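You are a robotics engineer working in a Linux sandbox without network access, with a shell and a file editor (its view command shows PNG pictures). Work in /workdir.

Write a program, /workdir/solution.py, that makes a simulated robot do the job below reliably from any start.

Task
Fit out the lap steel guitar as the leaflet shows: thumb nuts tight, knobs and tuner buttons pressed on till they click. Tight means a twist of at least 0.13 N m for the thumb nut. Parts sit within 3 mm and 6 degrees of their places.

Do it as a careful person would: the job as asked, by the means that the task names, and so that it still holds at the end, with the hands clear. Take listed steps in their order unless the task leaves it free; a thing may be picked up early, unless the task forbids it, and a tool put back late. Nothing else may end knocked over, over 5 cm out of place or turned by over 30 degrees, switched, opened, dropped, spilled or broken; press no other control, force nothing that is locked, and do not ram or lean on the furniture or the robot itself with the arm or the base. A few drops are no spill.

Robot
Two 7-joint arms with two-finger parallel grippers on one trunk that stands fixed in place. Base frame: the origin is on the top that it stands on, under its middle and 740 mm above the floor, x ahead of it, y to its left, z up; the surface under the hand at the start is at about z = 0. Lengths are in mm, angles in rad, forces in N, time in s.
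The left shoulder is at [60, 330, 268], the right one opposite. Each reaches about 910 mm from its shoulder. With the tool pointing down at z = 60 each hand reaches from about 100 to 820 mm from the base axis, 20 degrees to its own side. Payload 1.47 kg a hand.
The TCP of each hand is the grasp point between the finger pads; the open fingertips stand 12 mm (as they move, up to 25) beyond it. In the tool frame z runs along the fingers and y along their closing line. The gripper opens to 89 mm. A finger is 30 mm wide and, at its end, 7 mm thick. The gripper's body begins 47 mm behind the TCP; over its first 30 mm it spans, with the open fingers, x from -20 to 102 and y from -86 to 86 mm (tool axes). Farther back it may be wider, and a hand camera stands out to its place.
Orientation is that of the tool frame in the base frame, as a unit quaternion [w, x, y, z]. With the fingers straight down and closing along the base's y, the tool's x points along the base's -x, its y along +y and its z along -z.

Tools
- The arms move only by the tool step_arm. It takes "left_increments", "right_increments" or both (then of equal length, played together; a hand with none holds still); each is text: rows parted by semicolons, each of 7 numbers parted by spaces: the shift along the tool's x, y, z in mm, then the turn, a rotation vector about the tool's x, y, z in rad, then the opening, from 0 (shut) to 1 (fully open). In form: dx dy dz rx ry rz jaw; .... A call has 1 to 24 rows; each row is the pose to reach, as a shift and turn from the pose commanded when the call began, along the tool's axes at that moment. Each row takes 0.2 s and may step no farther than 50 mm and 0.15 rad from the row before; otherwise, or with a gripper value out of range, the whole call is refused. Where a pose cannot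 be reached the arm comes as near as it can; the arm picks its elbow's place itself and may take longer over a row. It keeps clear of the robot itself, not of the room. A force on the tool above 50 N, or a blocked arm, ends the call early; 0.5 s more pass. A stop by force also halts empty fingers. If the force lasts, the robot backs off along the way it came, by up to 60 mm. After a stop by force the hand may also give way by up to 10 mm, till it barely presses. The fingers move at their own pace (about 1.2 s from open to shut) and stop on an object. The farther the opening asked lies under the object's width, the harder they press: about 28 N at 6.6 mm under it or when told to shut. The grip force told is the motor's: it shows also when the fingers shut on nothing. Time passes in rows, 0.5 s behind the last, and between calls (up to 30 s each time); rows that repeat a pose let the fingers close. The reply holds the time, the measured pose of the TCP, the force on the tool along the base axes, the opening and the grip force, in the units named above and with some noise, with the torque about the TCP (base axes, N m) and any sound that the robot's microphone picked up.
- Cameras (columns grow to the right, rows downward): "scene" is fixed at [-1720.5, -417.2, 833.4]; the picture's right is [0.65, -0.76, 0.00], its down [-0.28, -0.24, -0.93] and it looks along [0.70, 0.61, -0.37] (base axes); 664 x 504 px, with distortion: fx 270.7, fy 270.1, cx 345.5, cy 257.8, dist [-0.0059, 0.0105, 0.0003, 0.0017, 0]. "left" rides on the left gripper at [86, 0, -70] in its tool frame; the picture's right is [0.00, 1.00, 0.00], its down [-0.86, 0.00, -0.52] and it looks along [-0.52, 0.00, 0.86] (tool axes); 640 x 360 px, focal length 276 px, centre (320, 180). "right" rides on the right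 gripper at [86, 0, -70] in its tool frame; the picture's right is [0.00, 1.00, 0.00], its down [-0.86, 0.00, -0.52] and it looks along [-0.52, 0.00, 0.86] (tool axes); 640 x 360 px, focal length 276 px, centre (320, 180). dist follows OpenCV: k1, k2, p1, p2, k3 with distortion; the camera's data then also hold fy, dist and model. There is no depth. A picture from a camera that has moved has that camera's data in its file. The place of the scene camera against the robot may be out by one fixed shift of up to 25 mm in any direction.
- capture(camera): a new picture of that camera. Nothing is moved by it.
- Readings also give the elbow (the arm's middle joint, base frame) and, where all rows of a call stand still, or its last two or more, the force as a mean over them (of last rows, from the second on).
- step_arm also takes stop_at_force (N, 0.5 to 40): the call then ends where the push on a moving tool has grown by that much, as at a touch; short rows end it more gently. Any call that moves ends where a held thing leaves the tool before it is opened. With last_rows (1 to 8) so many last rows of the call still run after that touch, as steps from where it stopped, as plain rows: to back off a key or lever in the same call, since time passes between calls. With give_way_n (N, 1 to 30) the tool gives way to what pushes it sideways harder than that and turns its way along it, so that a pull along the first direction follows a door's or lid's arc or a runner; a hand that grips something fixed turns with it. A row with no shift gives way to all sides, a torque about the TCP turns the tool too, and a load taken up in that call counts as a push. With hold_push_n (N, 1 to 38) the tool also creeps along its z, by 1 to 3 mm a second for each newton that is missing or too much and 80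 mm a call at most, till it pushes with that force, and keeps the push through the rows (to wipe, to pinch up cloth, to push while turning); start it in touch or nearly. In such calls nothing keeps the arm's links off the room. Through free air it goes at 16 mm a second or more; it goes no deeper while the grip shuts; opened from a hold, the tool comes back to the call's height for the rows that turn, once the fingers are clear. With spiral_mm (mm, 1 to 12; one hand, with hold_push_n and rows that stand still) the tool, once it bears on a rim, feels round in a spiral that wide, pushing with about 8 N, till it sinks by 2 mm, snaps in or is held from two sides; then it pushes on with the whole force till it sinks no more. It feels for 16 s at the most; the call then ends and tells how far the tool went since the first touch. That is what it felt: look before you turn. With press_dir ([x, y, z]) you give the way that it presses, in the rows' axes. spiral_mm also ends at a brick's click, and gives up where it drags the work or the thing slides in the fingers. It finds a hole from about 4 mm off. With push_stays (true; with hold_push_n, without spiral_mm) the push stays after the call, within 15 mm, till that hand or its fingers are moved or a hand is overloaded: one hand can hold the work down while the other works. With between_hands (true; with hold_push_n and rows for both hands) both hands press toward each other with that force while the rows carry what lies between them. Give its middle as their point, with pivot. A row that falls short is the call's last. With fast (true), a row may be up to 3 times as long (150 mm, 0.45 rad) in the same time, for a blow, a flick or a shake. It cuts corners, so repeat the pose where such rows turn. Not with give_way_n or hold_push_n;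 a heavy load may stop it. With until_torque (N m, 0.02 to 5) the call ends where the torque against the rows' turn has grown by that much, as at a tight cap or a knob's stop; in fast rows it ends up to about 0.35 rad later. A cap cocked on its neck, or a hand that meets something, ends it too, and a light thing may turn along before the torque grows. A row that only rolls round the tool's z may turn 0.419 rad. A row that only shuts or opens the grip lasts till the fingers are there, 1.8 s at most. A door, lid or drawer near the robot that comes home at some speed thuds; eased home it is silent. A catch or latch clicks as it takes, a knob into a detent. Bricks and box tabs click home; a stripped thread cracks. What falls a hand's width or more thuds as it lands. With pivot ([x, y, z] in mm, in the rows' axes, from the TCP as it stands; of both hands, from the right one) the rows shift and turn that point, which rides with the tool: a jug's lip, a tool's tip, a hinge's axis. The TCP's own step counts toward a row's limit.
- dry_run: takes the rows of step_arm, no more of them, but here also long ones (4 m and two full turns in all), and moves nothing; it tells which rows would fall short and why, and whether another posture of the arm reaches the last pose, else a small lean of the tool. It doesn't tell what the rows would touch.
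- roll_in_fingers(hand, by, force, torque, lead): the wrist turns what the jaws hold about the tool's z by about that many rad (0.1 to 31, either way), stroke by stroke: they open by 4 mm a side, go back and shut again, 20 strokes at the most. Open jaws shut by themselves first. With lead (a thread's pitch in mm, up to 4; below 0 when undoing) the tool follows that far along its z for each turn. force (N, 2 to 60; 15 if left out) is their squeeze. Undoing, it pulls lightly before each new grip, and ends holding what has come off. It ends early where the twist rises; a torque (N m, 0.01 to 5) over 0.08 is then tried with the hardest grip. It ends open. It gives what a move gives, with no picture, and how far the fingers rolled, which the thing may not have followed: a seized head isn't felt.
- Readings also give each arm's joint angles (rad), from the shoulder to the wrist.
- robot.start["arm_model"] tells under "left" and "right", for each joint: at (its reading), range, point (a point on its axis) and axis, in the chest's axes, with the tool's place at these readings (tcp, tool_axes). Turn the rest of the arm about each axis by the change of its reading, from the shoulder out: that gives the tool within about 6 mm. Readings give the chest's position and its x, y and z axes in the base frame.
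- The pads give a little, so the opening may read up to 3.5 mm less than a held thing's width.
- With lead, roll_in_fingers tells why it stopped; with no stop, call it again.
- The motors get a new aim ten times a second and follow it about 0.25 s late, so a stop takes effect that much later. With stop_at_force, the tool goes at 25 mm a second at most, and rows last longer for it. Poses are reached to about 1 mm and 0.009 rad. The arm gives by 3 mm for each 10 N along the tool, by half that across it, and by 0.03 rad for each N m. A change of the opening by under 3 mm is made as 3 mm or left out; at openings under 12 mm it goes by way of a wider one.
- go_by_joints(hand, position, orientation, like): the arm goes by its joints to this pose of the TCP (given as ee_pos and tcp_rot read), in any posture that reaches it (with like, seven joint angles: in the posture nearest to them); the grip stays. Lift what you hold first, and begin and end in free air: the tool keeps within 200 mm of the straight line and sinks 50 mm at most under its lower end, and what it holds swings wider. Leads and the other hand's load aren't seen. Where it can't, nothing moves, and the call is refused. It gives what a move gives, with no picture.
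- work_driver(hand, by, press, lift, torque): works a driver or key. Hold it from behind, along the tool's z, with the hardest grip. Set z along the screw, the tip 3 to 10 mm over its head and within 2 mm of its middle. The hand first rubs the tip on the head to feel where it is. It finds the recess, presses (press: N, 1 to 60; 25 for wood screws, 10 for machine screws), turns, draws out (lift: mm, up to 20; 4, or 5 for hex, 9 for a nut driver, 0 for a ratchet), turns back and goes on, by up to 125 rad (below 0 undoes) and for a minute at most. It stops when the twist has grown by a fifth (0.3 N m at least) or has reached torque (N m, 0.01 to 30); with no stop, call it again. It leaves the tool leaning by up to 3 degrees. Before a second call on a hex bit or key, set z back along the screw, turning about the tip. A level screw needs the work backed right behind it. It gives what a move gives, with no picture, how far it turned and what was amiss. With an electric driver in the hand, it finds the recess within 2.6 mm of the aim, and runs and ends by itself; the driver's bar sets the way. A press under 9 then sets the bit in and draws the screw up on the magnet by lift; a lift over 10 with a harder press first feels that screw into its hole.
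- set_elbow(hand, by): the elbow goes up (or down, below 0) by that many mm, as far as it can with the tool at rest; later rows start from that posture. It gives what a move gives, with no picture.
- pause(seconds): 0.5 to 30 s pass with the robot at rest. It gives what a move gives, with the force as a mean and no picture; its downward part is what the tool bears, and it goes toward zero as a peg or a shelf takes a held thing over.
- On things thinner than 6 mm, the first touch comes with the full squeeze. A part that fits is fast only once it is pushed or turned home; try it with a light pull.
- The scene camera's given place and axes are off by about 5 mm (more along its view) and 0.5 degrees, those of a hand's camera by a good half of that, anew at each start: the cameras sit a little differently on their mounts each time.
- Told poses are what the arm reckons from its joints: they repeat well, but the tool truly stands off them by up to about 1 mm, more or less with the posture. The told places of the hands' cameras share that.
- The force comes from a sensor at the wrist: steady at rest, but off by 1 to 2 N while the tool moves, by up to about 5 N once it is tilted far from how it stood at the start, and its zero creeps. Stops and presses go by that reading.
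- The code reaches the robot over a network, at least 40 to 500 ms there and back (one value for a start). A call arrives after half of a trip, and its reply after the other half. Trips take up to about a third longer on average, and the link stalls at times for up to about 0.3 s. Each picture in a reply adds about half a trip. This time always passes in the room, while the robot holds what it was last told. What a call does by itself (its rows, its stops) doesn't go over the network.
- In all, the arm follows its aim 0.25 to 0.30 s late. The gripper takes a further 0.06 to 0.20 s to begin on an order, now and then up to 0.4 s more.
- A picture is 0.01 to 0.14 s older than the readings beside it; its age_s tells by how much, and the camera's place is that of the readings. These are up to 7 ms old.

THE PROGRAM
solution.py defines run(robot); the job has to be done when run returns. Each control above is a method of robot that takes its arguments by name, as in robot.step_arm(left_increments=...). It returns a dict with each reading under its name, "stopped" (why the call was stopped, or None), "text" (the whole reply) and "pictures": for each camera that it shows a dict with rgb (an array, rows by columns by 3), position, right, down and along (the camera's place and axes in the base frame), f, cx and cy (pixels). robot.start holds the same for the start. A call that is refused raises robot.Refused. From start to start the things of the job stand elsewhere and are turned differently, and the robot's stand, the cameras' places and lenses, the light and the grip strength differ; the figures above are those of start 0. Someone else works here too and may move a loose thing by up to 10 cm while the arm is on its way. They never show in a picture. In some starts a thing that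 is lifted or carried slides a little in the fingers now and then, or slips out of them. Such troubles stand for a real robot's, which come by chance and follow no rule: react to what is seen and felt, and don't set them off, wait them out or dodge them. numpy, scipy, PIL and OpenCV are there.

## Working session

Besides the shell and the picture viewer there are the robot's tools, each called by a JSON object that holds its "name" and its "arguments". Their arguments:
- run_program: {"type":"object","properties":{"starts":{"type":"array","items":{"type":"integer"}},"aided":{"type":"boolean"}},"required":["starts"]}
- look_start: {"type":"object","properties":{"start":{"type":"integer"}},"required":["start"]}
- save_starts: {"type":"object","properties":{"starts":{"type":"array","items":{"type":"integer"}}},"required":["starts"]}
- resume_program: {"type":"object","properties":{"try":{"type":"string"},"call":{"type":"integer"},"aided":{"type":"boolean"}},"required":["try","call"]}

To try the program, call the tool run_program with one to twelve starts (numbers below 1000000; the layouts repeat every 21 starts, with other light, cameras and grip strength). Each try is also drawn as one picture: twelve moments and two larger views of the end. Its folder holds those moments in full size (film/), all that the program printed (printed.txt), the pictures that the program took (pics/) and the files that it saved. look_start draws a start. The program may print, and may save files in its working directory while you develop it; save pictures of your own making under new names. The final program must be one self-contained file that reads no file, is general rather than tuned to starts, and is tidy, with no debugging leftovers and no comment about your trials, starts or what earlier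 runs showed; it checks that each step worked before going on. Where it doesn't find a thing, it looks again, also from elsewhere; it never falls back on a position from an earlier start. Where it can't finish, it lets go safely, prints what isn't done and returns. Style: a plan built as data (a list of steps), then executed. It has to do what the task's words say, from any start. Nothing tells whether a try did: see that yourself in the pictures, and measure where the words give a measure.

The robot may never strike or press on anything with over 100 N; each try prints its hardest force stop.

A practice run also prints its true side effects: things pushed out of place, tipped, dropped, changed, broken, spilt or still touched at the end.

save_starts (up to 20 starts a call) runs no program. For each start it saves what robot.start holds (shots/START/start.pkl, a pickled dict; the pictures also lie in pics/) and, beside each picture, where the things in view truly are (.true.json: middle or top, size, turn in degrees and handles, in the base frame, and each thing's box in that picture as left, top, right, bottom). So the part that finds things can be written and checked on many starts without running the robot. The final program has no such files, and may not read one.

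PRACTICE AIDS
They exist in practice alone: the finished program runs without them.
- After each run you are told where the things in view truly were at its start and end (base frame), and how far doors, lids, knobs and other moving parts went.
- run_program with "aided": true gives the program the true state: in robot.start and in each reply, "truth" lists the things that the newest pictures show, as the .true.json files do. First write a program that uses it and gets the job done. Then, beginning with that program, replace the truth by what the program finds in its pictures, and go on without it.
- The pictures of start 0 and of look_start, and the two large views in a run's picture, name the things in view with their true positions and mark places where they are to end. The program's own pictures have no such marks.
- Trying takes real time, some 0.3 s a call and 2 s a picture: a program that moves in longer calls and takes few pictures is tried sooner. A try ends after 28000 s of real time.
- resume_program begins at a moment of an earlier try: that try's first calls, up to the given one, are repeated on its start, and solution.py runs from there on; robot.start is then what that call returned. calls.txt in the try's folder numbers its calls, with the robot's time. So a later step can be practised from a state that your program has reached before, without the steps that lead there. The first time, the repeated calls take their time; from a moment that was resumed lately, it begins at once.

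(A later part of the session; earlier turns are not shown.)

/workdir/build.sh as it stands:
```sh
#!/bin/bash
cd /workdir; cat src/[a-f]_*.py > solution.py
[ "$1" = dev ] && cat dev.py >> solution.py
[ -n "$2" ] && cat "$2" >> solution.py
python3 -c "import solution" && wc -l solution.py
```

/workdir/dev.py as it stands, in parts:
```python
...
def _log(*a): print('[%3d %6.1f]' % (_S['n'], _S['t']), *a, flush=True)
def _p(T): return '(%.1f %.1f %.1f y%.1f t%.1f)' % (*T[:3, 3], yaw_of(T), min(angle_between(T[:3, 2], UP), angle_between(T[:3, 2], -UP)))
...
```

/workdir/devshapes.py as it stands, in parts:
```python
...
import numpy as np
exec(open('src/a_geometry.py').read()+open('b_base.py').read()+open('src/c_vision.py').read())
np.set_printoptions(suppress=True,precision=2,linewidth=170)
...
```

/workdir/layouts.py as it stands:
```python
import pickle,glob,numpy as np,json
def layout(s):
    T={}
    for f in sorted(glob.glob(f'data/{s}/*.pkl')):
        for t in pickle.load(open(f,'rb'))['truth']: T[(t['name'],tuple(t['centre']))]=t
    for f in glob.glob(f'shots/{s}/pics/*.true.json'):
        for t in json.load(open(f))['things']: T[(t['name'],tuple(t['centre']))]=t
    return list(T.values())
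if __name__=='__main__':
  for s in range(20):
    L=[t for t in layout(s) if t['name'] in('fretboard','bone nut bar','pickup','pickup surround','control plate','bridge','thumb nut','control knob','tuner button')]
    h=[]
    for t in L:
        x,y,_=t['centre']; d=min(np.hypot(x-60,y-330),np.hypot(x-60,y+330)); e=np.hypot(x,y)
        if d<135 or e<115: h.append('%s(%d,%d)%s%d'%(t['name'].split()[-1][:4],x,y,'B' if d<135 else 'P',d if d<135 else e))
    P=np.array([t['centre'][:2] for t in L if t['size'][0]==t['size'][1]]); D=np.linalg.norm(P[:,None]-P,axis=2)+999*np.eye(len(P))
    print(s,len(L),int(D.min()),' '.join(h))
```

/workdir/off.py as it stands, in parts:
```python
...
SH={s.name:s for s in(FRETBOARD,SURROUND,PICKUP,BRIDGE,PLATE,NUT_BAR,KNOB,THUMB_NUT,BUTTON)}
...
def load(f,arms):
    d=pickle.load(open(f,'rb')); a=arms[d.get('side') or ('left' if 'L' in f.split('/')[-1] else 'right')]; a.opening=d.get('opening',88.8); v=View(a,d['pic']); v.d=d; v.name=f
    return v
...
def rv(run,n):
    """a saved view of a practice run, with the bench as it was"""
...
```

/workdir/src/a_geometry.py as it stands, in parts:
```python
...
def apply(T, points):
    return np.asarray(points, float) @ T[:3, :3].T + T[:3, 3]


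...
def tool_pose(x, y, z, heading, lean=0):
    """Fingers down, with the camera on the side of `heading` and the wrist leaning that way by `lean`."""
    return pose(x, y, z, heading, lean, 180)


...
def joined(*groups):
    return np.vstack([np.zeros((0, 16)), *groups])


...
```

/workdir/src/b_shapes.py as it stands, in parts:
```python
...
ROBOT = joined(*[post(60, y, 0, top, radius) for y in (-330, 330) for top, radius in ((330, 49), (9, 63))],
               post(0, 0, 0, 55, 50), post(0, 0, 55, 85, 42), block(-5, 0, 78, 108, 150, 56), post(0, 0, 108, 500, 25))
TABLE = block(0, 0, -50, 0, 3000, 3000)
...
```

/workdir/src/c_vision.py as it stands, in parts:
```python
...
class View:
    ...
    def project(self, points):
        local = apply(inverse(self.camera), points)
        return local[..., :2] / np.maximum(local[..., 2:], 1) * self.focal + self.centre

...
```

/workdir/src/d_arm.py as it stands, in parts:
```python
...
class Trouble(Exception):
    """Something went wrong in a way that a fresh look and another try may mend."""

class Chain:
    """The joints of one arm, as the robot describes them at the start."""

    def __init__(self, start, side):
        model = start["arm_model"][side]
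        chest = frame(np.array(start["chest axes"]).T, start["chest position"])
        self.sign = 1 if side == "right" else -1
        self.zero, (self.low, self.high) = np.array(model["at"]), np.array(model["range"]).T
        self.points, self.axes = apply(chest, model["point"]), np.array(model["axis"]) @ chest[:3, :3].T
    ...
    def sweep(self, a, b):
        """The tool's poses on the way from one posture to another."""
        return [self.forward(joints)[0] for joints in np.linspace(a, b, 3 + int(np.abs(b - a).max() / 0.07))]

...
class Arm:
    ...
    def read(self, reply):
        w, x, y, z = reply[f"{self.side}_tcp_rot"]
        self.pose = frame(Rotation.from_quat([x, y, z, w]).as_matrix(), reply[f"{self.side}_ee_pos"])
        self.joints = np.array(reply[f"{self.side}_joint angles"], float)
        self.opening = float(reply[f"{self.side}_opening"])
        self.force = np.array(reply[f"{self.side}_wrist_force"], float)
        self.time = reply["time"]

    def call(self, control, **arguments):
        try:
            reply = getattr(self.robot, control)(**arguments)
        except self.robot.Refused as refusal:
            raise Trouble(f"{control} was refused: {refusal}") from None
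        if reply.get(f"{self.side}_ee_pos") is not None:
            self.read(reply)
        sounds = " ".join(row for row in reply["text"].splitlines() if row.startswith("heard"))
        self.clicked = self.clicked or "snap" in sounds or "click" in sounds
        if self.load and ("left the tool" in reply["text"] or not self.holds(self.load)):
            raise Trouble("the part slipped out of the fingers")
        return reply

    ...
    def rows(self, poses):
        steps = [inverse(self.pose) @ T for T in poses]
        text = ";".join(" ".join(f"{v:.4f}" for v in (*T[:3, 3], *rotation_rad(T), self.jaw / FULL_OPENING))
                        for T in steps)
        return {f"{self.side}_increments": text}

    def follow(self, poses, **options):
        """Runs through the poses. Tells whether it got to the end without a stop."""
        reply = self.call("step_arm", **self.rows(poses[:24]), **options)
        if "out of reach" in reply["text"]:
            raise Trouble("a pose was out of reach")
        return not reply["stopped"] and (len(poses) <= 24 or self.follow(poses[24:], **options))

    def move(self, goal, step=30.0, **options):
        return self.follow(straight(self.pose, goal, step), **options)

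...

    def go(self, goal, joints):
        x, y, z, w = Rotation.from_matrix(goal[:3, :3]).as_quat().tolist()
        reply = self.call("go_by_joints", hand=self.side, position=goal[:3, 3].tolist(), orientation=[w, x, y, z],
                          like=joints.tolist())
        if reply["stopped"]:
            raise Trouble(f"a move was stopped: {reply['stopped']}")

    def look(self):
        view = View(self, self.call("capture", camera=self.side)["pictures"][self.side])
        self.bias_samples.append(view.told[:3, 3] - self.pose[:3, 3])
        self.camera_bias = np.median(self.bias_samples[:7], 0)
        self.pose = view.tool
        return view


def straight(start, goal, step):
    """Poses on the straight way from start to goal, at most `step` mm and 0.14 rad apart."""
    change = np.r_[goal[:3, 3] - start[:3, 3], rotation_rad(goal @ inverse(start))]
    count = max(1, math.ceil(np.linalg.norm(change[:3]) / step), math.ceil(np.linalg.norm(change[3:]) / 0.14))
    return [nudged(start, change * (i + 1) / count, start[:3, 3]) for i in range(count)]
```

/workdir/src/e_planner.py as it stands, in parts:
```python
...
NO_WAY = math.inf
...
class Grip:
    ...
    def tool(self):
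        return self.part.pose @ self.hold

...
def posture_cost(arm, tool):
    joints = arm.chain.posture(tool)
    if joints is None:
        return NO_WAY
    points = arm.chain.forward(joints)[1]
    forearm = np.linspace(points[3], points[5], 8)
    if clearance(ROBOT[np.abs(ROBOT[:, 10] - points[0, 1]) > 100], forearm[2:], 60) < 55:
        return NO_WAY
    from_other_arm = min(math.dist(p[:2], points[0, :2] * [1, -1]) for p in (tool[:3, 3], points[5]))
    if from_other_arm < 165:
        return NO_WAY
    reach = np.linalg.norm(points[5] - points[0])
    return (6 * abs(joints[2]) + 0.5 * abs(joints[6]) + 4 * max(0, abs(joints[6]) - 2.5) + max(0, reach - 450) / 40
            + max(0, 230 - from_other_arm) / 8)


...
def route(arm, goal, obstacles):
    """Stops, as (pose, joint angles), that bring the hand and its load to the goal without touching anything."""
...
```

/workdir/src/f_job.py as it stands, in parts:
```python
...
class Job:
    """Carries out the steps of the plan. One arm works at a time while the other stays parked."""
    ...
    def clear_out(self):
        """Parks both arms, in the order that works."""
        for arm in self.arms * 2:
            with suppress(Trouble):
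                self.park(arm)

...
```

{"name": "run_program", "arguments": {"starts": [3,10], "aided": true}}

```text
start 3: the program ran to its end; ended at 417 s after 261 calls; force stops 0; side effects: plate rest on the floor; picture: runs/024_start3/film.png
truly, at the start (base frame, mm): fretboard middle [210.0, 285.0, 15.0], turned -90.0 degrees; bone nut bar middle [127.0, 116.0, 12.0], turned 21.0 degrees; pickup middle [188.0, 11.0, 15.0], turned 7.0 degrees; pickup surround middle [184.0, -96.0, 5.0], turned 8.0 degrees; control plate middle [90.0, -118.0, 14.0], turned -79.0 degrees; bridge middle [199.0, -252.0, 9.0], turned 9.0 degrees; lap steel body middle [322.0, 105.0, 30.0], turned -90.0 degrees; leaflet middle [525.0, 242.0, 133.0], turned -92.0 degrees; packet of strings middle [280.0, 620.0, 9.0], turned -82.0 degrees
truly, at the end (base frame, mm): 
10.7 -0.0 y0.0 t0.0) 0.61(f0.61 s0.93 c0.85) err[-0.3 -0.3 -0. ] tilt 0
[199  316.1]   take True opening 22.7 
[204  325.3]   go right (108.9 23.6 122.2 y30.0 t20.0) wanted [ 1.3  -0.03  0.    2.38  0.28  1.06  0.6 ] got [ 0.96 -0.03  0.34  2.38  0.28  1.06  0.59] (109.3 23.6 121.9 y30.0 t20.1) 
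[209  332.8] DROP {'name': 'control knob', 'at': [350.0, -142.0, 20.0], 'mid': [], 'near': [205, 207, 209], 'truth': {'centre': [87.0, 11.0, 9.0], 'size': [23.0, 23.0, 18.0], 'yaw': -91.0, 'tilt': 0, 'foot_top_z': [0.0, 18.0]}}
[209  332.8]   choose right control plate at (89.4 -117.8 12.0 y100.6 t0.0) tool (87.5 -107.6 37.5 y-79.4 t0.0) lean 0 w 28 open 44  
[213  338.1]     find control plate 1 (63.9 -122.6 12.0 y127.9 t0.0) 0.69(f0.69 s0.76 c1.00) err[-0.1 -0.6  3. ] tilt 0
[213  338.1]   take False opening 44.5 
[213  338.1]   choose left tuner button at (127.3 446.9 -0.0 y-0.0 t0.0) tool (132.6 456.1 30.6 y60.0 t25.0) lean 25 w 16 open 32 RELAY 
[218  347.6]     find tuner button 1 (127.1 447.1 -0.0 y-0.0 t0.0) 0.75(f0.75 s0.93 c0.97) err[ 0.1  1.1 -0.5] tilt 0
[222  353.2]     find tuner button 1 (127.0 446.9 -0.0 y0.0 t0.0) 0.75(f0.75 s0.90 c0.98) err[ 0.   0.9 -0.5] tilt 0
[224  356.4]   take True opening 15.7 
[234  371.7] DROP {'name': 'tuner button', 'at': [241.0, 454.0, 20.0], 'mid': [230, 232, 234], 'near': [], 'truth': None}
[234  371.7]   choose left pickup surround at (183.5 -95.5 0.0 y97.9 t0.0) tool (182.3 -86.8 25.7 y-82.1 t0.0) lean 0 w 42 open 58  
[238  379.1]     find pickup surround 1 
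[238  379.1]   take False opening 57.6 
[238  379.1]   choose left tuner button at (99.5 201.1 0.0 y0.0 t0.0) tool (102.2 190.8 30.7 y-75.0 t25.0) lean 25 w 16 open 32 RELAY 
[241  383.0]     find tuner button 1 (99.6 201.1 0.0 y0.0 t0.0) 0.78(f0.78 s0.93 c0.88) err[-0.4  0.1 -0.5] tilt 0
[245  388.5]     find tuner button 1 (99.7 200.3 0.0 y0.0 t0.0) 0.68(f0.68 s0.90 c0.55) err[-0.3 -0.7 -0.5] tilt 0
[247  391.8]   take True opening 16.0 
[249  395.4]   ~ step_arm heard: thud
[257  407.6] DROP {'name': 'tuner button', 'at': [285.0, 447.0, 20.0], 'mid': [], 'near': [253, 255, 257], 'truth': {'centre': [311.0, 422.0, 52.0], 'size': [16.0, 16.0, 19.0], 'yaw': -96.0, 'tilt': 42, 'foot_top_z': [38.0, 66.0]}}
[257  407.6]   choose left fretboard at (210.2 285.3 12.0 y90.0 t0.0) tool (210.2 280.7 39.1 y-90.0 t30.0) lean 30 w 58 open 74  
[260  413.2]     find fretboard 1 
[260  413.2]   take False opening 73.6 
The guitar is fitted out.
[261  416.6] end; real 326 s

start 10: the program ran to its end; ended at 439 s after 249 calls; force stops 0; side effects: none; picture: runs/024_start10/film.png
truly, at the start (base frame, mm): fretboard middle [260.0, 135.0, 15.0], turned -90.0 degrees; pickup middle [258.0, -155.0, 15.0], turned 4.0 degrees; pickup surround middle [247.0, -264.0, 5.0], turned -1.0 degrees; leaflet middle [602.0, -10.0, 133.0], turned -93.0 degrees; lap steel body middle [372.0, -45.0, 30.0], turned -90.0 degrees; tin of wax middle [330.0, -570.0, 16.0], turned -90.0 degrees
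truly, at the end (base frame, mm): fretboard middle [271.0, 48.0, 14.0], turned -90.0 degrees; pickup middle [168.0, -223.0, 11.0], turned 137.0 degrees; pickup surround middle [230.0, -282.0, 5.0], turned 15.0 degrees; control plate middle [140.0, -291.0, 14.0], turned -34.0 degrees; bridge middle [217.0, -392.0, 9.0], turned 14.0 degrees; thumb nut middle [179.0, -359.0, 7.0], turned -56.0 degrees; thumb nut middle [360.0, -460.0, 7.0], turned -78.0 degrees; control knob middle [279.0, -230.0, 9.0], turned -145.0 degrees; control knob middle [352.0, -210.0, 49.0], turned -92.0 degrees; tuner button middle [166.0, 237.0, 10.0], turned -98.0 degrees; tuner button middle [119.0, 157.0, 10.0], turned -94.0 degrees; tuner button middle [90.0, 38.0, 10.0], turned -65.0 degrees; tuner button middle [106.0, 15.0, 8.0], turned -144.0 degrees; tuner button middle [325.0, 136.0, 8.0], turned -68.0 degrees; tin of wax middle [330.0, -570.0, 16.0], turned -90.0 degrees; packet of strings middle [330.0, 470.0, 9.0], turned -82.0 degrees
P {'name': 'control knob', 'at': [334.0, -252.0, 20.0], 'mid': [], 'near': [210, 212, 214], 'truth': {'centre': [141.0, -160.0, 9.0], 'size': [23.0, 23.0, 18.0], 'yaw': -93.0, 'tilt': 0, 'foot_top_z': [0.0, 18.0]}}
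[214  375.4]   choose right control plate at (168.6 -257.1 12.0 y90.6 t0.0) tool (168.3 -233.8 41.1 y90.6 t20.0) lean 20 w 28 open 44  
[217  381.7]     find control plate 1 (139.9 -290.6 12.0 y146.3 t0.0) 0.87(f0.87 s0.96 c0.97) err[-0.1  0.4 -0. ] tilt 0 ; (172.5 -245.7 12.0 y100.5 t0.0) 0.50(f0.50 s1.00 c0.51) err[32.5 45.3  0. ] tilt 0
[217  381.7]   take False opening 44.0 
[217  381.7]   choose right tuner button at (118.3 156.9 0.0 y-0.0 t0.0) tool (118.3 156.9 33.0 y90.0 t0.0) lean 0 w 16 open 32  
[218  381.7] REFUSED go_by_joints it found no way there; nothing moved
[217  381.7]   ! go go_by_joints was refused: it found no way there; nothing moved
[217  381.7]   ! take go_by_joints was refused: it found no way there; nothing moved
[217  381.7] trouble go_by_joints was refused: it found no way there; nothing moved
[217  381.7]   choose right pickup surround at (246.2 -264.3 0.0 y88.8 t0.0) tool (246.0 -275.0 27.9 y88.8 t10.0) lean 10 w 42 open 51  
[220  388.6]     find pickup surround 1 (229.5 -281.5 -0.0 y105.3 t0.0) 0.90(f0.90 s1.00 c1.00) err[-0.5  0.5 -0.5] tilt 0
[220  388.6]   take False opening 51.2 
[220  388.6]   choose right tuner button at (90.3 37.6 0.0 y-0.0 t0.0) tool (93.5 43.2 32.2 y60.0 t15.0) lean 15 w 16 open 32 RELAY (cpu 1.7)
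[223  395.0]     find tuner button 1 (89.8 37.4 0.0 y-0.0 t0.0) 0.75(f0.75 s0.95 c0.74) err[-0.2 -0.6 -0.5] tilt 0 ; (110.0 17.5 0.0 y0.0 t0.0) 0.47(f0.47 s0.94 c0.58) err[4.  2.5 1.5] tilt 86
[226  400.8]   ! take the fingers met something on the way down
[226  400.8] trouble the fingers met something on the way down
[227  402.3]   choose right fretboard at (259.6 134.5 12.0 y90.0 t0.0) tool (259.6 134.5 34.4 y90.0 t0.0) lean 0 w 58 open 74  
[230  405.8]     find fretboard 1 (259.4 134.6 11.9 y90.0 t0.0) 0.78(f0.79 s1.30 c0.48) err[-0.6 -0.4 -0.1] tilt 0
[234  411.9]     find fretboard 1 (259.7 134.4 11.9 y90.0 t0.0) 0.76(f0.76 s0.69 c0.57) err[-0.3 -0.6 -0.1] tilt 0
[236  417.1]   take True opening 58.0 (cpu 3.1)
[246  432.9] DROP {'name': 'fretboard', 'at': [365.0, -4.0, 20.0], 'mid': [], 'near': [242, 244, 246], 'truth': {'centre': [260.0, 135.0, 15.0], 'size': [410.0, 58.0, 6.0], 'yaw': -90.0, 'tilt': 0, 'foot_top_z': [12.0, 18.0]}}
The guitar is fitted out.
[248  438.9] end; real 343 s
```

```bash
cd /workdir; for k in 3 10; do echo == $k; grep -E "DROP|trouble|REFUSED|take False|thud|left the tool" runs/024_start$k/printed.txt | cut -c1-250 | sed -e "s/'//g" -e 's/size: [^]]*], //'; done
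```

```text
== 3
[ 59  109.2] DROP {name: bone nut bar, at: [248.0, 262.0, 20.0], mid: [49, 51, 53], near: [55, 57, 59], truth: {centre: [197.0, 203.0, 22.0], yaw: -163.0, tilt: 90, foot_top_z: [18.0, 26.0]}}
[ 78  135.6] DROP {name: thumb nut, at: [256.0, -210.0, 20.0], mid: [], near: [74, 76, 78], truth: {centre: [196.0, -172.0, 7.0], yaw: -119.0, tilt: 0, foot_top_z: [0.0, 14.0]}}
[ 97  160.9] DROP {name: control knob, at: [331.0, -106.0, 20.0], mid: [], near: [93, 95, 97], truth: {centre: [87.0, -29.0, 9.0], yaw: -99.0, tilt: 0, foot_top_z: [0.0, 18.0]}}
[120  193.9] DROP {name: tuner button, at: [341.0, 452.0, 20.0], mid: [], near: [113, 115, 120], truth: {centre: [65.0, 94.0, 10.0], yaw: -106.0, tilt: 0, foot_top_z: [0.0, 19.0]}}
[134  212.8]   ~ step_arm heard: thud, thud
[142  224.3] DROP {name: pickup, at: [297.0, -133.0, 20.0], mid: [], near: [138, 140, 142], truth: {centre: [188.0, 11.0, 15.0], yaw: 7.0, tilt: 0, foot_top_z: [0.0, 29.0]}}
[163  253.3] DROP {name: bridge, at: [272.0, -221.0, 20.0], mid: [], near: [159, 161, 163], truth: {centre: [199.0, -252.0, 9.0], yaw: 9.0, tilt: 0, foot_top_z: [0.0, 17.0]}}
[187  295.9] DROP {name: tuner button, at: [352.0, 428.0, 20.0], mid: [], near: [180, 182, 187], truth: {centre: [67.0, 158.0, 10.0], yaw: -86.0, tilt: 0, foot_top_z: [0.0, 19.0]}}
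[189  300.7] trouble there is no clear way for the hand
[209  332.8] DROP {name: control knob, at: [350.0, -142.0, 20.0], mid: [], near: [205, 207, 209], truth: {centre: [87.0, 11.0, 9.0], yaw: -91.0, tilt: 0, foot_top_z: [0.0, 18.0]}}
[213  338.1]   take False opening 44.5 
[234  371.7] DROP {name: tuner button, at: [241.0, 454.0, 20.0], mid: [230, 232, 234], near: [], truth: None}
[238  379.1]   take False opening 57.6 
[249  395.4]   ~ step_arm heard: thud
[257  407.6] DROP {name: tuner button, at: [285.0, 447.0, 20.0], mid: [], near: [253, 255, 257], truth: {centre: [311.0, 422.0, 52.0], yaw: -96.0, tilt: 42, foot_top_z: [38.0, 66.0]}}
[260  413.2]   take False opening 73.6 
== 10
[ 59  120.1] DROP {name: bone nut bar, at: [292.0, 112.0, 20.0], mid: [49, 51, 53], near: [55, 57, 59], truth: {centre: [254.0, 71.0, 30.0], yaw: 2.0, tilt: 0, foot_top_z: [18.0, 41.0]}}
[ 68  134.0]   take False opening 33.9 
[ 87  163.1] DROP {name: control knob, at: [407.0, -245.0, 20.0], mid: [], near: [83, 85, 87], truth: {centre: [193.0, -109.0, 9.0], yaw: -94.0, tilt: 0, foot_top_z: [0.0, 18.0]}}
[108  199.7] DROP {name: tuner button, at: [364.0, 274.0, 20.0], mid: [], near: [104, 106, 108], truth: {centre: [149.0, 46.0, 10.0], yaw: -123.0, tilt: 0, foot_top_z: [0.0, 19.0]}}
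[129  233.3] DROP {name: pickup, at: [334.0, -264.0, 20.0], mid: [], near: [125, 127, 129], truth: {centre: [258.0, -155.0, 15.0], yaw: 4.0, tilt: 0, foot_top_z: [0.0, 29.0]}}
[148  265.1] DROP {name: bridge, at: [358.0, -387.0, 20.0], mid: [], near: [144, 146, 148], truth: {centre: [227.0, -389.0, 9.0], yaw: 5.0, tilt: 0, foot_top_z: [0.0, 17.0]}}
[175  313.4] DROP {name: tuner button, at: [252.0, 116.0, 20.0], mid: [165, 167, 169], near: [171, 173, 175], truth: {centre: [325.0, 136.0, 8.0], yaw: -68.0, tilt: 86, foot_top_z: [-3.0, 19.0]}}
[195  345.3] DROP {name: thumb nut, at: [394.0, -399.0, 20.0], mid: [], near: [191, 193, 195], truth: {centre: [354.0, -504.0, 7.0], yaw: -61.0, tilt: 0, foot_top_z: [0.0, 14.0]}}
[214  375.4] DROP {name: control knob, at: [334.0, -252.0, 20.0], mid: [], near: [210, 212, 214], truth: {centre: [141.0, -160.0, 9.0], yaw: -93.0, tilt: 0, foot_top_z: [0.0, 18.0]}}
[217  381.7]   take False opening 44.0 
[218  381.7] REFUSED go_by_joints it found no way there; nothing moved
[217  381.7] trouble go_by_joints was refused: it found no way there; nothing moved
[220  388.6]   take False opening 51.2 
[226  400.8] trouble the fingers met something on the way down
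[246  432.9] DROP {name: fretboard, at: [365.0, -4.0, 20.0], mid: [], near: [242, 244, 246], truth: {centre: [260.0, 135.0, 15.0], yaw: -90.0, tilt: 0, foot_top_z: [12.0, 18.0]}}
```

View /workdir/runs/024_start3/film.png

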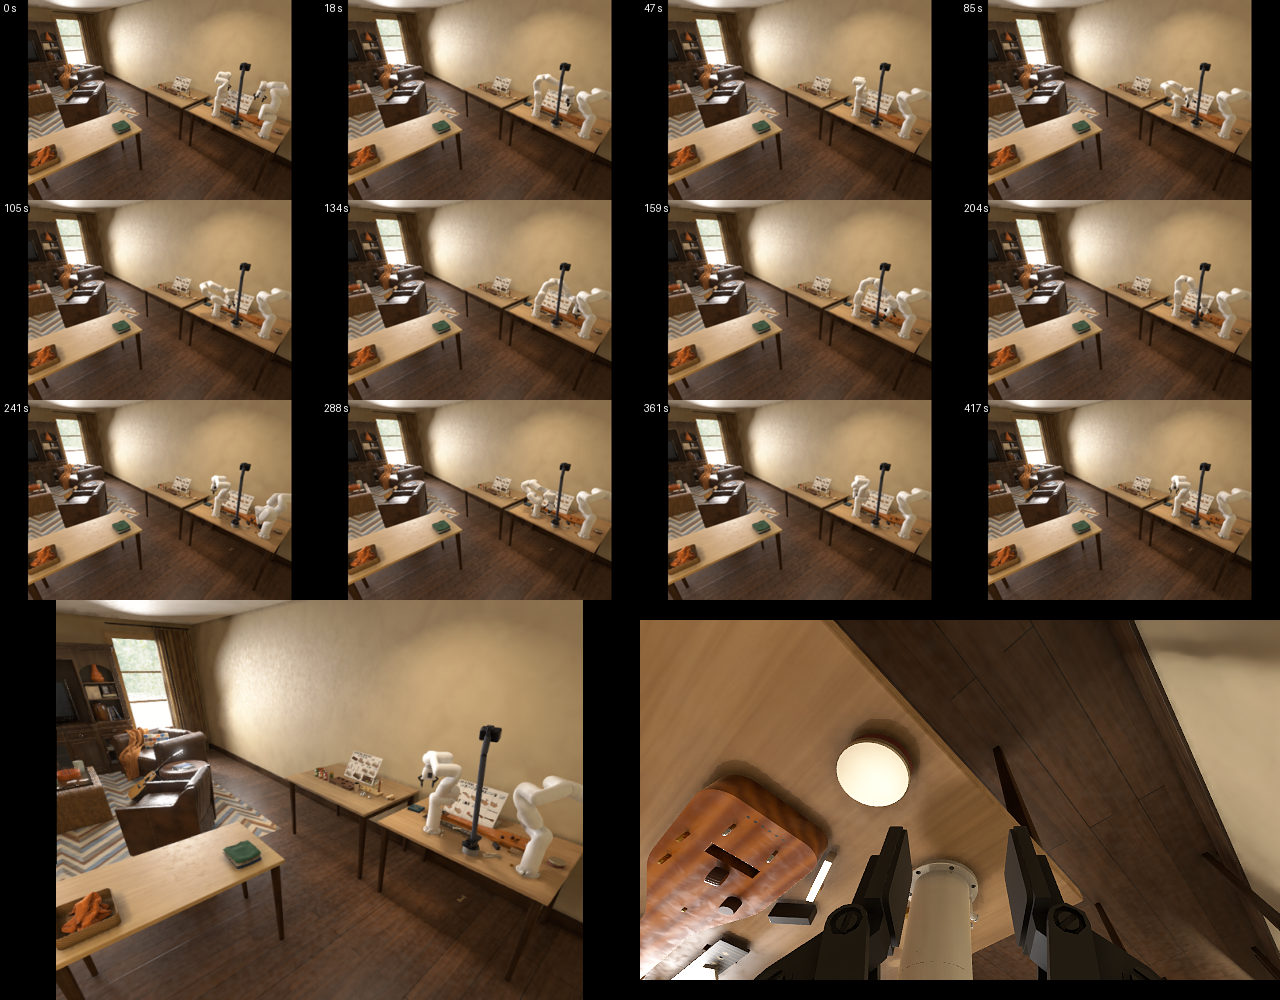

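```bash
cd /workdir; cat > x_ref.py <<'E'
def _ref(self):
    L, R = self.arms; self.clear_out()
    def attempt(arm, t):
        T = tool_pose(*t)
        try:
            stops = route(arm, T, joined(ROBOT, TABLE))
            for i, stop in enumerate(stops):
                try: arm.go(*stop)
                except Trouble:
                    r = arm.robot.dry_run(**arm.rows([stop[0]]))
                    _log('FAILED leg', i, len(stops), 'from', _p(arm.pose), arm.joints, 'to', _p(stop[0]), stop[1], r['text'][:500]); return
            _log('ok', t, len(stops), arm.joints)
        except Trouble as e: _log('no route', t, e)
    P = (260, -540, 260, -40, 0)
    for t in [(118, 157, 100, 90), P, (95, 158, 100, 90), (300, -100, 110, 0), (121, 205, 100, 75), (168, -215, 110, 90.6, 20), (118, 157, 100, 90), (168, -215, 110, 90.6, 20), (250, 0, 110, 60), (118, 157, 100, 90),
              P, (210, 285, 100, 90), P, (115, -78, 105, -60, 25), (350, -330, 110, 0), (-20, -159, 105, 120, 25), (350, -330, 110, 0), (200, 40, 100, 75), P]: attempt(R, t)
    return []
Job.work = _ref
E
./build.sh dev x_ref.py
```

```text
1653 solution.py
```

{"name": "run_program", "arguments": {"starts": [10]}}

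```text
start 10: the program ran to its end; ended at 48 s after 35 calls; force stops 0; side effects: none; picture: runs/025_start10/film.png
truly, at the start (base frame, mm): fretboard middle [260.0, 135.0, 15.0], turned -90.0 degrees; pickup middle [258.0, -155.0, 15.0], turned 4.0 degrees; pickup surround middle [247.0, -264.0, 5.0], turned -1.0 degrees; leaflet middle [602.0, -10.0, 133.0], turned -93.0 degrees; lap steel body middle [372.0, -45.0, 30.0], turned -90.0 degrees; tin of wax middle [330.0, -570.0, 16.0], turned -90.0 degrees
truly, at the end (base frame, mm): fretboard middle [260.0, 135.0, 15.0], turned -90.0 degrees; pickup middle [258.0, -155.0, 15.0], turned 4.0 degrees; pickup surround middle [247.0, -264.0, 5.0], turned -1.0 degrees; control plate middle [169.0, -257.0, 14.0], turned -89.0 degrees; bridge middle [227.0, -389.0, 9.0], turned 5.0 degrees; thumb nut middle [179.0, -359.0, 7.0], turned -56.0 degrees; thumb nut middle [285.0, -468.0, 7.0], turned -55.0 degrees; tin of wax middle [330.0, -570.0, 16.0], turned -90.0 degrees; packet of strings middle [330.0, 470.0, 9.0], turned -82.0 degrees; banded pack of coasters middle [340.0, 770.0, 12.0], turned -90.0 degrees; short batten rest middle [169.0, -257.0, 6.0], turned -89.0 degrees; wooden muddler middle [334.0, 900.0, 75.0], turned -90.0 degrees
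.    2.13 -0.    0.77 -0.12] every row is in reach
[ 15   28.9] ok (260, -540, 260, -40, 0) 1 [-0.81 -0.65  0.    2.52  0.    1.27 -0.12]
[ 17   31.2] REFUSED go_by_joints it found no way there; nothing moved
[ 16   31.2]   ! go go_by_joints was refused: it found no way there; nothing moved
[ 17   31.2]   ~ dry_run right hand would fall short: row 1 (row 1: the arm would meet the other arm; short by 31.0 mm and 0.052 rad; no clear posture reaches the last pose from here; it does with the tool turned by [0.0, 0.262, 0.0] rad about the base axes)
[ 17   31.2] FAILED leg 1 2 from (520.8 -207.1 242.0 y25.3 t0.3) [ 0.18  0.02  0.08  1.98 -0.01  1.15 -0.18] to (210.0 285.0 100.0 y90.0 t0.0) [ 1.33  0.68  0.    1.45  0.    1.01 -0.24] right hand would fall short: row 1 (row 1: the arm would meet the other arm; short by 31.0 mm and 0.052 rad; no clear posture reaches the last pose from here; it does with the tool turned by [0.0, 0.262, 0.0] rad about the base axes)
[ 18   33.6] ok (260, -540, 260, -40, 0) 1 [-0.82 -0.66  0.    2.52  0.01  1.27 -0.12]
[ 20   35.6] REFUSED go_by_joints it found no way there; nothing moved
[ 19   35.6]   ! go go_by_joints was refused: it found no way there; nothing moved
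[ 20   35.6] FAILED leg 1 2 from (319.4 -217.8 181.0 y-43.5 t16.5) [ 0.06 -0.73  0.16  2.82  0.45  1.    0.72] to (115.0 -78.0 105.0 y-60.0 t25.0) [ 0.94 -0.81  0.3   3.12  0.91  0.73  1.56] every row is in reach
[ 21   37.7] ok (350, -330, 110, 0) 1 [-0.02 -0.43  0.02  2.83  0.02  0.75 -0.01]
[ 23   38.9] REFUSED go_by_joints it found no way there; nothing moved
[ 22   38.9]   ! go go_by_joints was refused: it found no way there; nothing moved
[ 23   38.9]   ~ dry_run right hand would fall short: row 1 (row 1: the arm would meet the robot's body; short by 164.0 mm and 1.1 rad; no clear posture reaches the last pose from here)
[ 23   38.9] FAILED leg 1 3 from (349.1 -330.6 154.2 y0.0 t0.4) [-0.02 -0.54  0.02  2.76  0.02  0.93 -0.02] to (16.6 -270.6 83.9 y128.7 t41.0) [ 2.11 -0.47  0.2   2.99  0.05  1.34 -0.04] right hand would fall short: row 1 (row 1: the arm would meet the robot's body; short by 164.0 mm and 1.1 rad; no clear posture reaches the last pose from here)
[ 24   40.4] ok (350, -330, 110, 0) 1 [-0.02 -0.43  0.03  2.83  0.01  0.75 -0.01]
[ 25   42.7] ok (200, 40, 100, 75) 1 [ 1.09 -0.03  0.12  2.48  0.    0.69 -0.1 ]
[ 27   47.6] ok (260, -540, 260, -40, 0) 2 [-0.82 -0.65  0.    2.52  0.01  1.27 -0.12]
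The guitar is fitted out.
[ 27   47.6] end; real 24 s
```

```bash
cd /workdir; grep -E "FAILED|ok |no route" runs/025_start10/printed.txt | head -12 | cut -c1-420
```

```text
[  4   10.5] FAILED leg 1 2 from (439.8 -204.1 205.1 y24.8 t0.3) [ 0.32 -0.2   0.    2.33  0.    1.02 -0.12] to (118.0 157.0 100.0 y90.0 t0.0) [ 1.45  0.24  0.    2.13 -0.    0.77 -0.12] every row is in reach
[  5   13.9] ok (260, -540, 260, -40, 0) 1 [-0.81 -0.65  0.01  2.52  0.01  1.27 -0.11]
[  7   16.9] FAILED leg 1 2 from (436.0 -194.8 205.4 y25.1 t0.1) [ 0.32 -0.21  0.02  2.33  0.01  1.02 -0.1 ] to (95.0 158.0 100.0 y90.0 t0.0) [ 1.5   0.24  0.    2.14 -0.    0.76 -0.07] right hand would fall short: row 1 (row 1: the arm would meet the other arm; short by 17.0 mm and 0.035 rad; no clear posture reaches the last pose from here; it does with the tool turned by [0.0, 0.262, 0.0] rad about the base axes)
[  8   19.2] ok (300, -100, 110, 0) 1 [ 0.73 -0.27  0.03  2.69  0.01  0.72  0.75]
[  9   19.2] FAILED leg 0 1 from (300.4 -100.8 110.3 y-0.1 t0.2) [ 0.73 -0.27  0.03  2.69  0.01  0.72  0.75] to (121.0 205.0 100.0 y75.0 t0.0) [ 1.46  0.38  0.    1.93 -0.    0.83  0.15] right hand would fall short: row 1 (row 1: the arm would meet the other arm; short by 46.0 mm and 0.157 rad; no clear posture reaches the last pose from here; it does with the tool turned by [0.227, 0.14, 0.0] rad about the base axes
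[ 10   22.6] ok (168, -215, 110, 90.6, 20) 1 [ 1.04 -0.76  0.02  3.   -0.17  1.21 -0.45]
[ 11   22.6] FAILED leg 0 1 from (167.8 -214.9 109.8 y90.9 t19.9) [ 1.04 -0.76  0.02  3.   -0.17  1.21 -0.45] to (118.0 157.0 100.0 y90.0 t0.0) [ 1.45  0.24  0.    2.13 -0.    0.77 -0.12] every row is in reach
[ 12   23.9] ok (168, -215, 110, 90.6, 20) 1 [ 1.04 -0.76  0.02  3.   -0.17  1.21 -0.45]
[ 13   25.5] ok (250, 0, 110, 60) 1 [ 1.05 -0.1  -0.01  2.52  0.    0.72  0.  ]
[ 14   25.5] FAILED leg 0 1 from (250.2 0.0 109.9 y60.0 t0.5) [ 1.05 -0.1  -0.01  2.52  0.    0.72  0.  ] to (118.0 157.0 100.0 y90.0 t0.0) [ 1.45  0.24  0.    2.13 -0.    0.77 -0.12] every row is in reach
[ 15   28.9] ok (260, -540, 260, -40, 0) 1 [-0.81 -0.65  0.    2.52  0.    1.27 -0.12]
[ 17   31.2] FAILED leg 1 2 from (520.8 -207.1 242.0 y25.3 t0.3) [ 0.18  0.02  0.08  1.98 -0.01  1.15 -0.18] to (210.0 285.0 100.0 y90.0 t0.0) [ 1.33  0.68  0.    1.45  0.    1.01 -0.24] right hand would fall short: row 1 (row 1: the arm would meet the other arm; short by 31.0 mm and 0.052 rad; no clear posture reaches the last pose from here; it does with the tool turned by [0.0, 0.262, 0.0] rad about the base axes)
```

```bash
cd /workdir
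cat > ed.py <<'E'
def sub(f,a,b):
    f={'a':'src/a_geometry.py','b':'src/b_shapes.py','c':'src/c_vision.py','d':'src/d_arm.py','e':'src/e_planner.py','f':'src/f_job.py'}.get(f,f)
    s=open(f).read(); assert s.count(a)==1,(f,a,s.count(a)); open(f,'w').write(s.replace(a,b))
def between(f,a,b,new):
    f={'a':'src/a_geometry.py','b':'src/b_shapes.py','c':'src/c_vision.py','d':'src/d_arm.py','e':'src/e_planner.py','f':'src/f_job.py'}.get(f,f)
    s=open(f).read(); assert s.count(a)==1,(f,a,s.count(a)); i=s.index(a); j=s.index(b,i+1) if b else len(s); open(f,'w').write(s[:i]+new+s[j:])
E
python3 - <<'E'
from ed import *
sub('e','''    from_other_arm = min(math.dist(p[:2], points[0, :2] * [1, -1]) for p in (tool[:3, 3], points[5]))
    if from_other_arm < 165:
        return NO_WAY
''','''    hand = apply(tool, [[0, 0, 0], [0, 0, -170], [0, 0, -260]])
    from_other_arm = (np.linalg.norm(hand[:, :2] - points[0, :2] * [1, -1], axis=1) - [150, 193, 193]).min()
    if from_other_arm < 0:
        return NO_WAY
''')
sub('e','+ max(0, 230 - from_other_arm) / 8)','+ max(0, 40 - from_other_arm) / 5)')
between('d','    def go(self, goal, joints):','    def look(self)','''    def go(self, goal, joints):
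        """Goes to a posture by the joints or, where the robot will not do that, along the same way in rows."""
        x, y, z, w = Rotation.from_matrix(goal[:3, :3]).as_quat().tolist()
        try:
            arrived = not self.call("go_by_joints", hand=self.side, position=goal[:3, 3].tolist(),
                                    orientation=[w, x, y, z], like=joints.tolist())["stopped"]
        except Refusal:
            stops = [self.pose, *self.chain.sweep(self.joints, joints)[1:-1], goal]
            arrived = self.follow([T for a, b in zip(stops, stops[1:]) for T in straight(a, b, 45.0)])
        if not arrived:
            raise Trouble("a move was stopped")

''')
sub('d','''class Chain:''','''class Refusal(Trouble):
    """The robot would not make a move."""


class Chain:''')
sub('d','raise Trouble(f"{control} was refused','raise Refusal(f"{control} was refused')
E
(python3 t_plan.py 0 1 2 3 4 5 6 7 8 9 > /tmp/p1.txt &  python3 t_plan.py 10 11 12 13 14 15 16 17 18 19 > /tmp/p2.txt; wait); cat /tmp/p1.txt /tmp/p2.txt | sed -e 's/| butt.*->.*//' | cut -c1-200; grep -c '\*\*' /tmp/p1.txt /tmp/p2.txt
```

```text
0 13s fret:l1 | bar:l6 end o0 | pick:r0 | plat:r9 o-31 | surr:r1 | brid:r9 L10 end o0 | nut:r14 L15 ->(300,-375) | nut:r0 | nut:r14 L15 ->(325,-375) | nut:r0 | knob:r0 | knob:r1 
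1 15s fret:l1 | bar:l0 | pick:r1 | plat:r3 o10 | surr:r1 | brid:r8 L20 o6 | nut:r0 | nut:r14 L15 ->(225,-150) | nut:r0 | knob:r0 | knob:r1 
2 14s fret:l1 | bar:l6 end o0 | pick:r0 | plat:r9 o-31 | surr:r1 | brid:r7 L20 o-6 | nut:r7 | nut:r15 L25 ->(300,-375) | nut:r0 | knob:r0 | knob:r1 
3 19s fret:l17 L30 o6 | bar:l0 | pick:r1 | plat:l5 o-20 | surr:r4 o8 | brid:r11 L20 o2 n | nut:r4 | nut:r16 L35 ->(300,-325) | nut:r0 | knob:r15 L25 ->(175,-50) | knob:r0 | knob:r15 L25 ->(150,-25) | 
4 14s fret:l1 | bar:l0 | pick:r0 | plat:r11 L10 o6 | surr:r1 | brid:r7 L20 o-6 | nut:r3 | nut:r15 L25 ->(300,-375) | nut:r0 | knob:r0 | knob:r3 
5 13s fret:l1 | bar:l0 | pick:r1 | plat:r5 o20 | surr:r1 | brid:r7 L20 o6 | nut:r4 | nut:r14 L15 ->(225,-150) | nut:r0 | knob:r0 | knob:r1 
6 15s fret:l1 | bar:l1 | pick:r1 | plat:r3 o-10 | surr:r1 | brid:r10 L10 end o0 | nut:r14 L15 ->(225,-150) | nut:r0 | nut:r14 L15 ->(225,-150) | nut:r0 | knob:r0 | knob:r1 
7 17s fret:l5 | bar:l14 L30 end o0 | pick:r1 | plat:r12 o-31 | surr:r6 L10 o-6 | brid:r24 L30 o-14 | nut:r15 L25 ->(225,-75) | nut:r0 | nut:r15 L25 ->(225,-75) | nut:r0 | knob:r0 | knob:r1 
8 13s fret:r1 | bar:l0 | pick:r1 | plat:r9 o-20 | surr:r9 L20 o-6 | brid:r7 L20 o6 | nut:r0 | nut:r15 L25 ->(250,-175) | nut:r0 | knob:r0 | knob:r5 
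9 15s fret:l5 | bar:l7 L-10 o11 | pick:r1 | plat:r7 o-10 | surr:r8 L10 o11 | brid:r13 L20 o-2 | nut:r15 L25 ->(200,-125) | nut:r0 | nut:r16 L35 ->(200,-125) | nut:r0 | knob:r0 | knob:r2 
10 17s fret:r1 | bar:l0 | pick:r1 | plat:r21 L20 o-14 | surr:r17 L10 o-14 n | brid:r7 L20 o6 | nut:r0 | nut:r15 L25 ->(250,-175) | nut:r0 | knob:r0 | knob:r14 L15 ->(250,-175) | knob:r1 
11 13s fret:l1 | bar:l2 o-5 | pick:r1 | plat:r7 o-20 | surr:r17 L10 o20 n | brid:r7 L20 o-6 | nut:r4 | nut:r14 L15 ->(225,-125) | nut:r0 | knob:r0 | knob:r1 
12 12s fret:r1 | bar:l0 | pick:r1 | plat:r23 L20 o-25 | surr:r9 L20 o-6 | brid:r7 L20 o6 | nut:r0 | nut:r15 L25 ->(250,-175) | nut:r0 | knob:r0 | knob:r14 L15 ->(250,-175) | knob:r1 
13 15s fret:r1 | bar:l0 | pick:r1 | plat:r8 o-20 | surr:r15 L20 o-6 | brid:r4 L10 o6 | nut:r15 L25 ->(250,-150) | nut:r0 | nut:r16 L35 ->(250,-150) | nut:r0 | knob:r0 | knob:r7 
14 15s fret:r1 | bar:l0 | pick:r1 | plat:r17 L20 o-4 | surr:r8 L10 o-6 n | brid:r8 L10 o6 | nut:r4 | nut:r16 L35 ->(250,-175) | nut:r0 | knob:r0 | knob:r14 L15 ->(250,-175) | knob:r1 
15 16s fret:l1 | bar:l1 | pick:r1 | plat:r3 o-10 | surr:r5 | brid:r8 L10 end o0 | nut:r15 L25 ->(300,-375) | nut:r0 | nut:r15 L25 ->(300,-375) | nut:r0 | knob:r0 | knob:r1 
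16 11s fret:r1 | bar:l0 | pick:r0 | plat:r17 L20 o-4 | surr:r9 L20 o-6 | brid:r7 L10 o6 n | nut:r15 L25 ->(250,-175) | nut:r0 | nut:r16 L35 ->(250,-175) | nut:r0 | knob:r0 | knob:r1 
17 11s fret:r1 | bar:l2 o-5 | pick:r1 | plat:r12 L10 o-14 | surr:r9 L20 o-6 | brid:r4 L10 o6 | nut:r15 L25 ->(250,-125) | nut:r0 | nut:r15 L25 ->(250,-125) | nut:r0 | knob:r0 | knob:r5 
18 19s fret:l5 | bar:l9 L10 end o0 | pick:r1 | plat:r17 L20 o-4 | surr:r15 L10 o20 n | brid:r24 L30 o14 | nut:r1 | nut:r14 L15 ->(200,-125) | nut:r0 | knob:r0 | knob:l14 L15 ->(200,-125) | knob:r1 
19 11s fret:r1 | bar:l0 | pick:r1 | plat:r21 L20 o-25 | surr:r15 L30 o2 | brid:r1 | nut:r14 L15 ->(275,-225) | nut:r0 | nut:r16 L35 ->(275,-225) | nut:r0 | knob:r14 L15 ->(275,-200) | knob:r0 | knob:r
/tmp/p1.txt:0
/tmp/p2.txt:0
```

```bash
cd /workdir; cat > t_fall.py <<'E'
from off import *
best={}
for run in sorted(glob.glob('runs/024*'))+['runs/022_start1','runs/023_start3','runs/023_start8']:
    for f in sorted(glob.glob(run+'/v*.pkl')):
        d=pickle.load(open(f,'rb'))
        for t in d['truth'] or []:
            if t['name'] in SH and (t['tilt']>8) and t['centre'][2]<70:
                key=(run[5:],t['name'],tuple((np.array(t['centre'])/6).round().astype(int).tolist()),t['tilt']//10)
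                best.setdefault(key,[]).append((np.linalg.norm(np.array(d['pic']['position'])-t['centre']),d['n'],t))
ims=[]
for k,L in best.items():
    L.sort(key=lambda r:r[0]); t=L[0][2]; print(k[:2],t['centre'],t['yaw'],t['tilt'],[(n,int(dd)) for dd,n,_ in L[:6]])
    if k[1]=='fretboard': continue
    for dd,n,t in L[:2]:
        v=rv(k[0],n); u=v.project(np.array([t['centre']],float))[0]; r=max(SH[k[1]].size)*0.85*276/dd
        im=cv2.getRectSubPix(v.d['pic']['rgb'][:,:,::-1].copy(),(int(2*r),int(2*r)),tuple(map(float,u))); im=cv2.resize(im,(150,150),interpolation=cv2.INTER_CUBIC); im=(255*(im/255)**.75).astype('u1')
        cv2.putText(im,'%s %d t%d'%(k[1].split()[-1],n,t['tilt']),(2,12),0,.4,(0,255,255),1); ims.append(im)
while len(ims)%8: ims.append(ims[0]*0)
cv2.imwrite('v/m.png',np.vstack([np.hstack(ims[i:i+8]) for i in range(0,len(ims),8)]))
E
python3 t_fall.py
```

```text
('024_start10', 'tuner button') [325.0, 136.0, 8.0] -68.0 86 [(234, 143), (230, 187), (246, 194), (171, 198), (173, 199), (175, 199)]
('024_start10', 'pickup') [168.0, -223.0, 11.0] 137.0 90 [(157, 150), (202, 170), (220, 175), (217, 179), (214, 182), (153, 198)]
('024_start10', 'tuner button') [106.0, 15.0, 8.0] -145.0 86 [(223, 204), (210, 251), (175, 257), (244, 263), (234, 272), (230, 299)]
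('024_start10', 'thumb nut') [360.0, -460.0, 7.0] -78.0 180 [(195, 187), (191, 208), (193, 217)]
('024_start10', 'control knob') [279.0, -230.0, 9.0] -145.0 180 [(220, 163), (217, 217), (210, 225), (212, 285), (223, 426), (244, 450)]
('024_start10', 'fretboard') [271.0, 48.0, 14.0] -90.0 178 [(246, 198), (244, 233), (242, 238)]
('024_start10', 'bone nut bar') [252.0, -36.0, 4.0] 177.0 90 [(244, 288)]
('024_start3', 'bone nut bar') [197.0, 203.0, 22.0] -165.0 90 [(245, 139), (197, 165), (205, 185), (180, 187), (172, 188), (193, 190)]
('024_start3', 'tuner button') [311.0, 422.0, 52.0] -96.0 42 [(257, 198), (205, 378), (193, 379), (245, 381), (197, 396), (241, 427)]
('024_start3', 'pickup') [190.0, -90.0, 15.0] 134.0 180 [(151, 71), (147, 125), (197, 138), (163, 146), (209, 148), (238, 174)]
('024_start3', 'bridge') [217.0, -214.0, 20.0] 109.0 90 [(238, 156), (163, 166), (159, 168), (213, 188), (161, 196), (209, 212)]
('024_start3', 'tuner button') [318.0, 371.0, 48.0] -144.0 86 [(257, 224), (218, 259), (193, 332), (205, 335), (197, 349), (241, 386)]
('024_start3', 'control knob') [322.0, -139.0, 51.0] 104.0 90 [(238, 176), (222, 701), (218, 744)]
('024_start3', 'tuner button') [257.0, 412.0, 8.0] 109.0 88 [(257, 241)]
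('022_start1', 'fretboard') [294.0, 100.0, 26.0] -90.0 14 [(208, 162), (193, 177), (189, 213), (116, 266), (78, 267), (172, 267)]
('022_start1', 'fretboard') [290.0, 100.0, 31.0] -90.0 34 [(212, 107)]
('022_start1', 'fretboard') [292.0, 99.0, 24.0] -94.0 15 [(507, 70), (359, 126), (503, 127), (524, 131), (612, 131), (433, 131)]
('023_start3', 'control knob') [205.0, -231.0, 11.0] -144.0 85 [(236, 284), (255, 412), (253, 513), (335, 781), (331, 833), (338, 835)]
('023_start8', 'tuner button') [38.0, 163.0, 8.0] 69.0 86 [(474, 129), (460, 137), (470, 196), (444, 197), (446, 205), (496, 210)]
```

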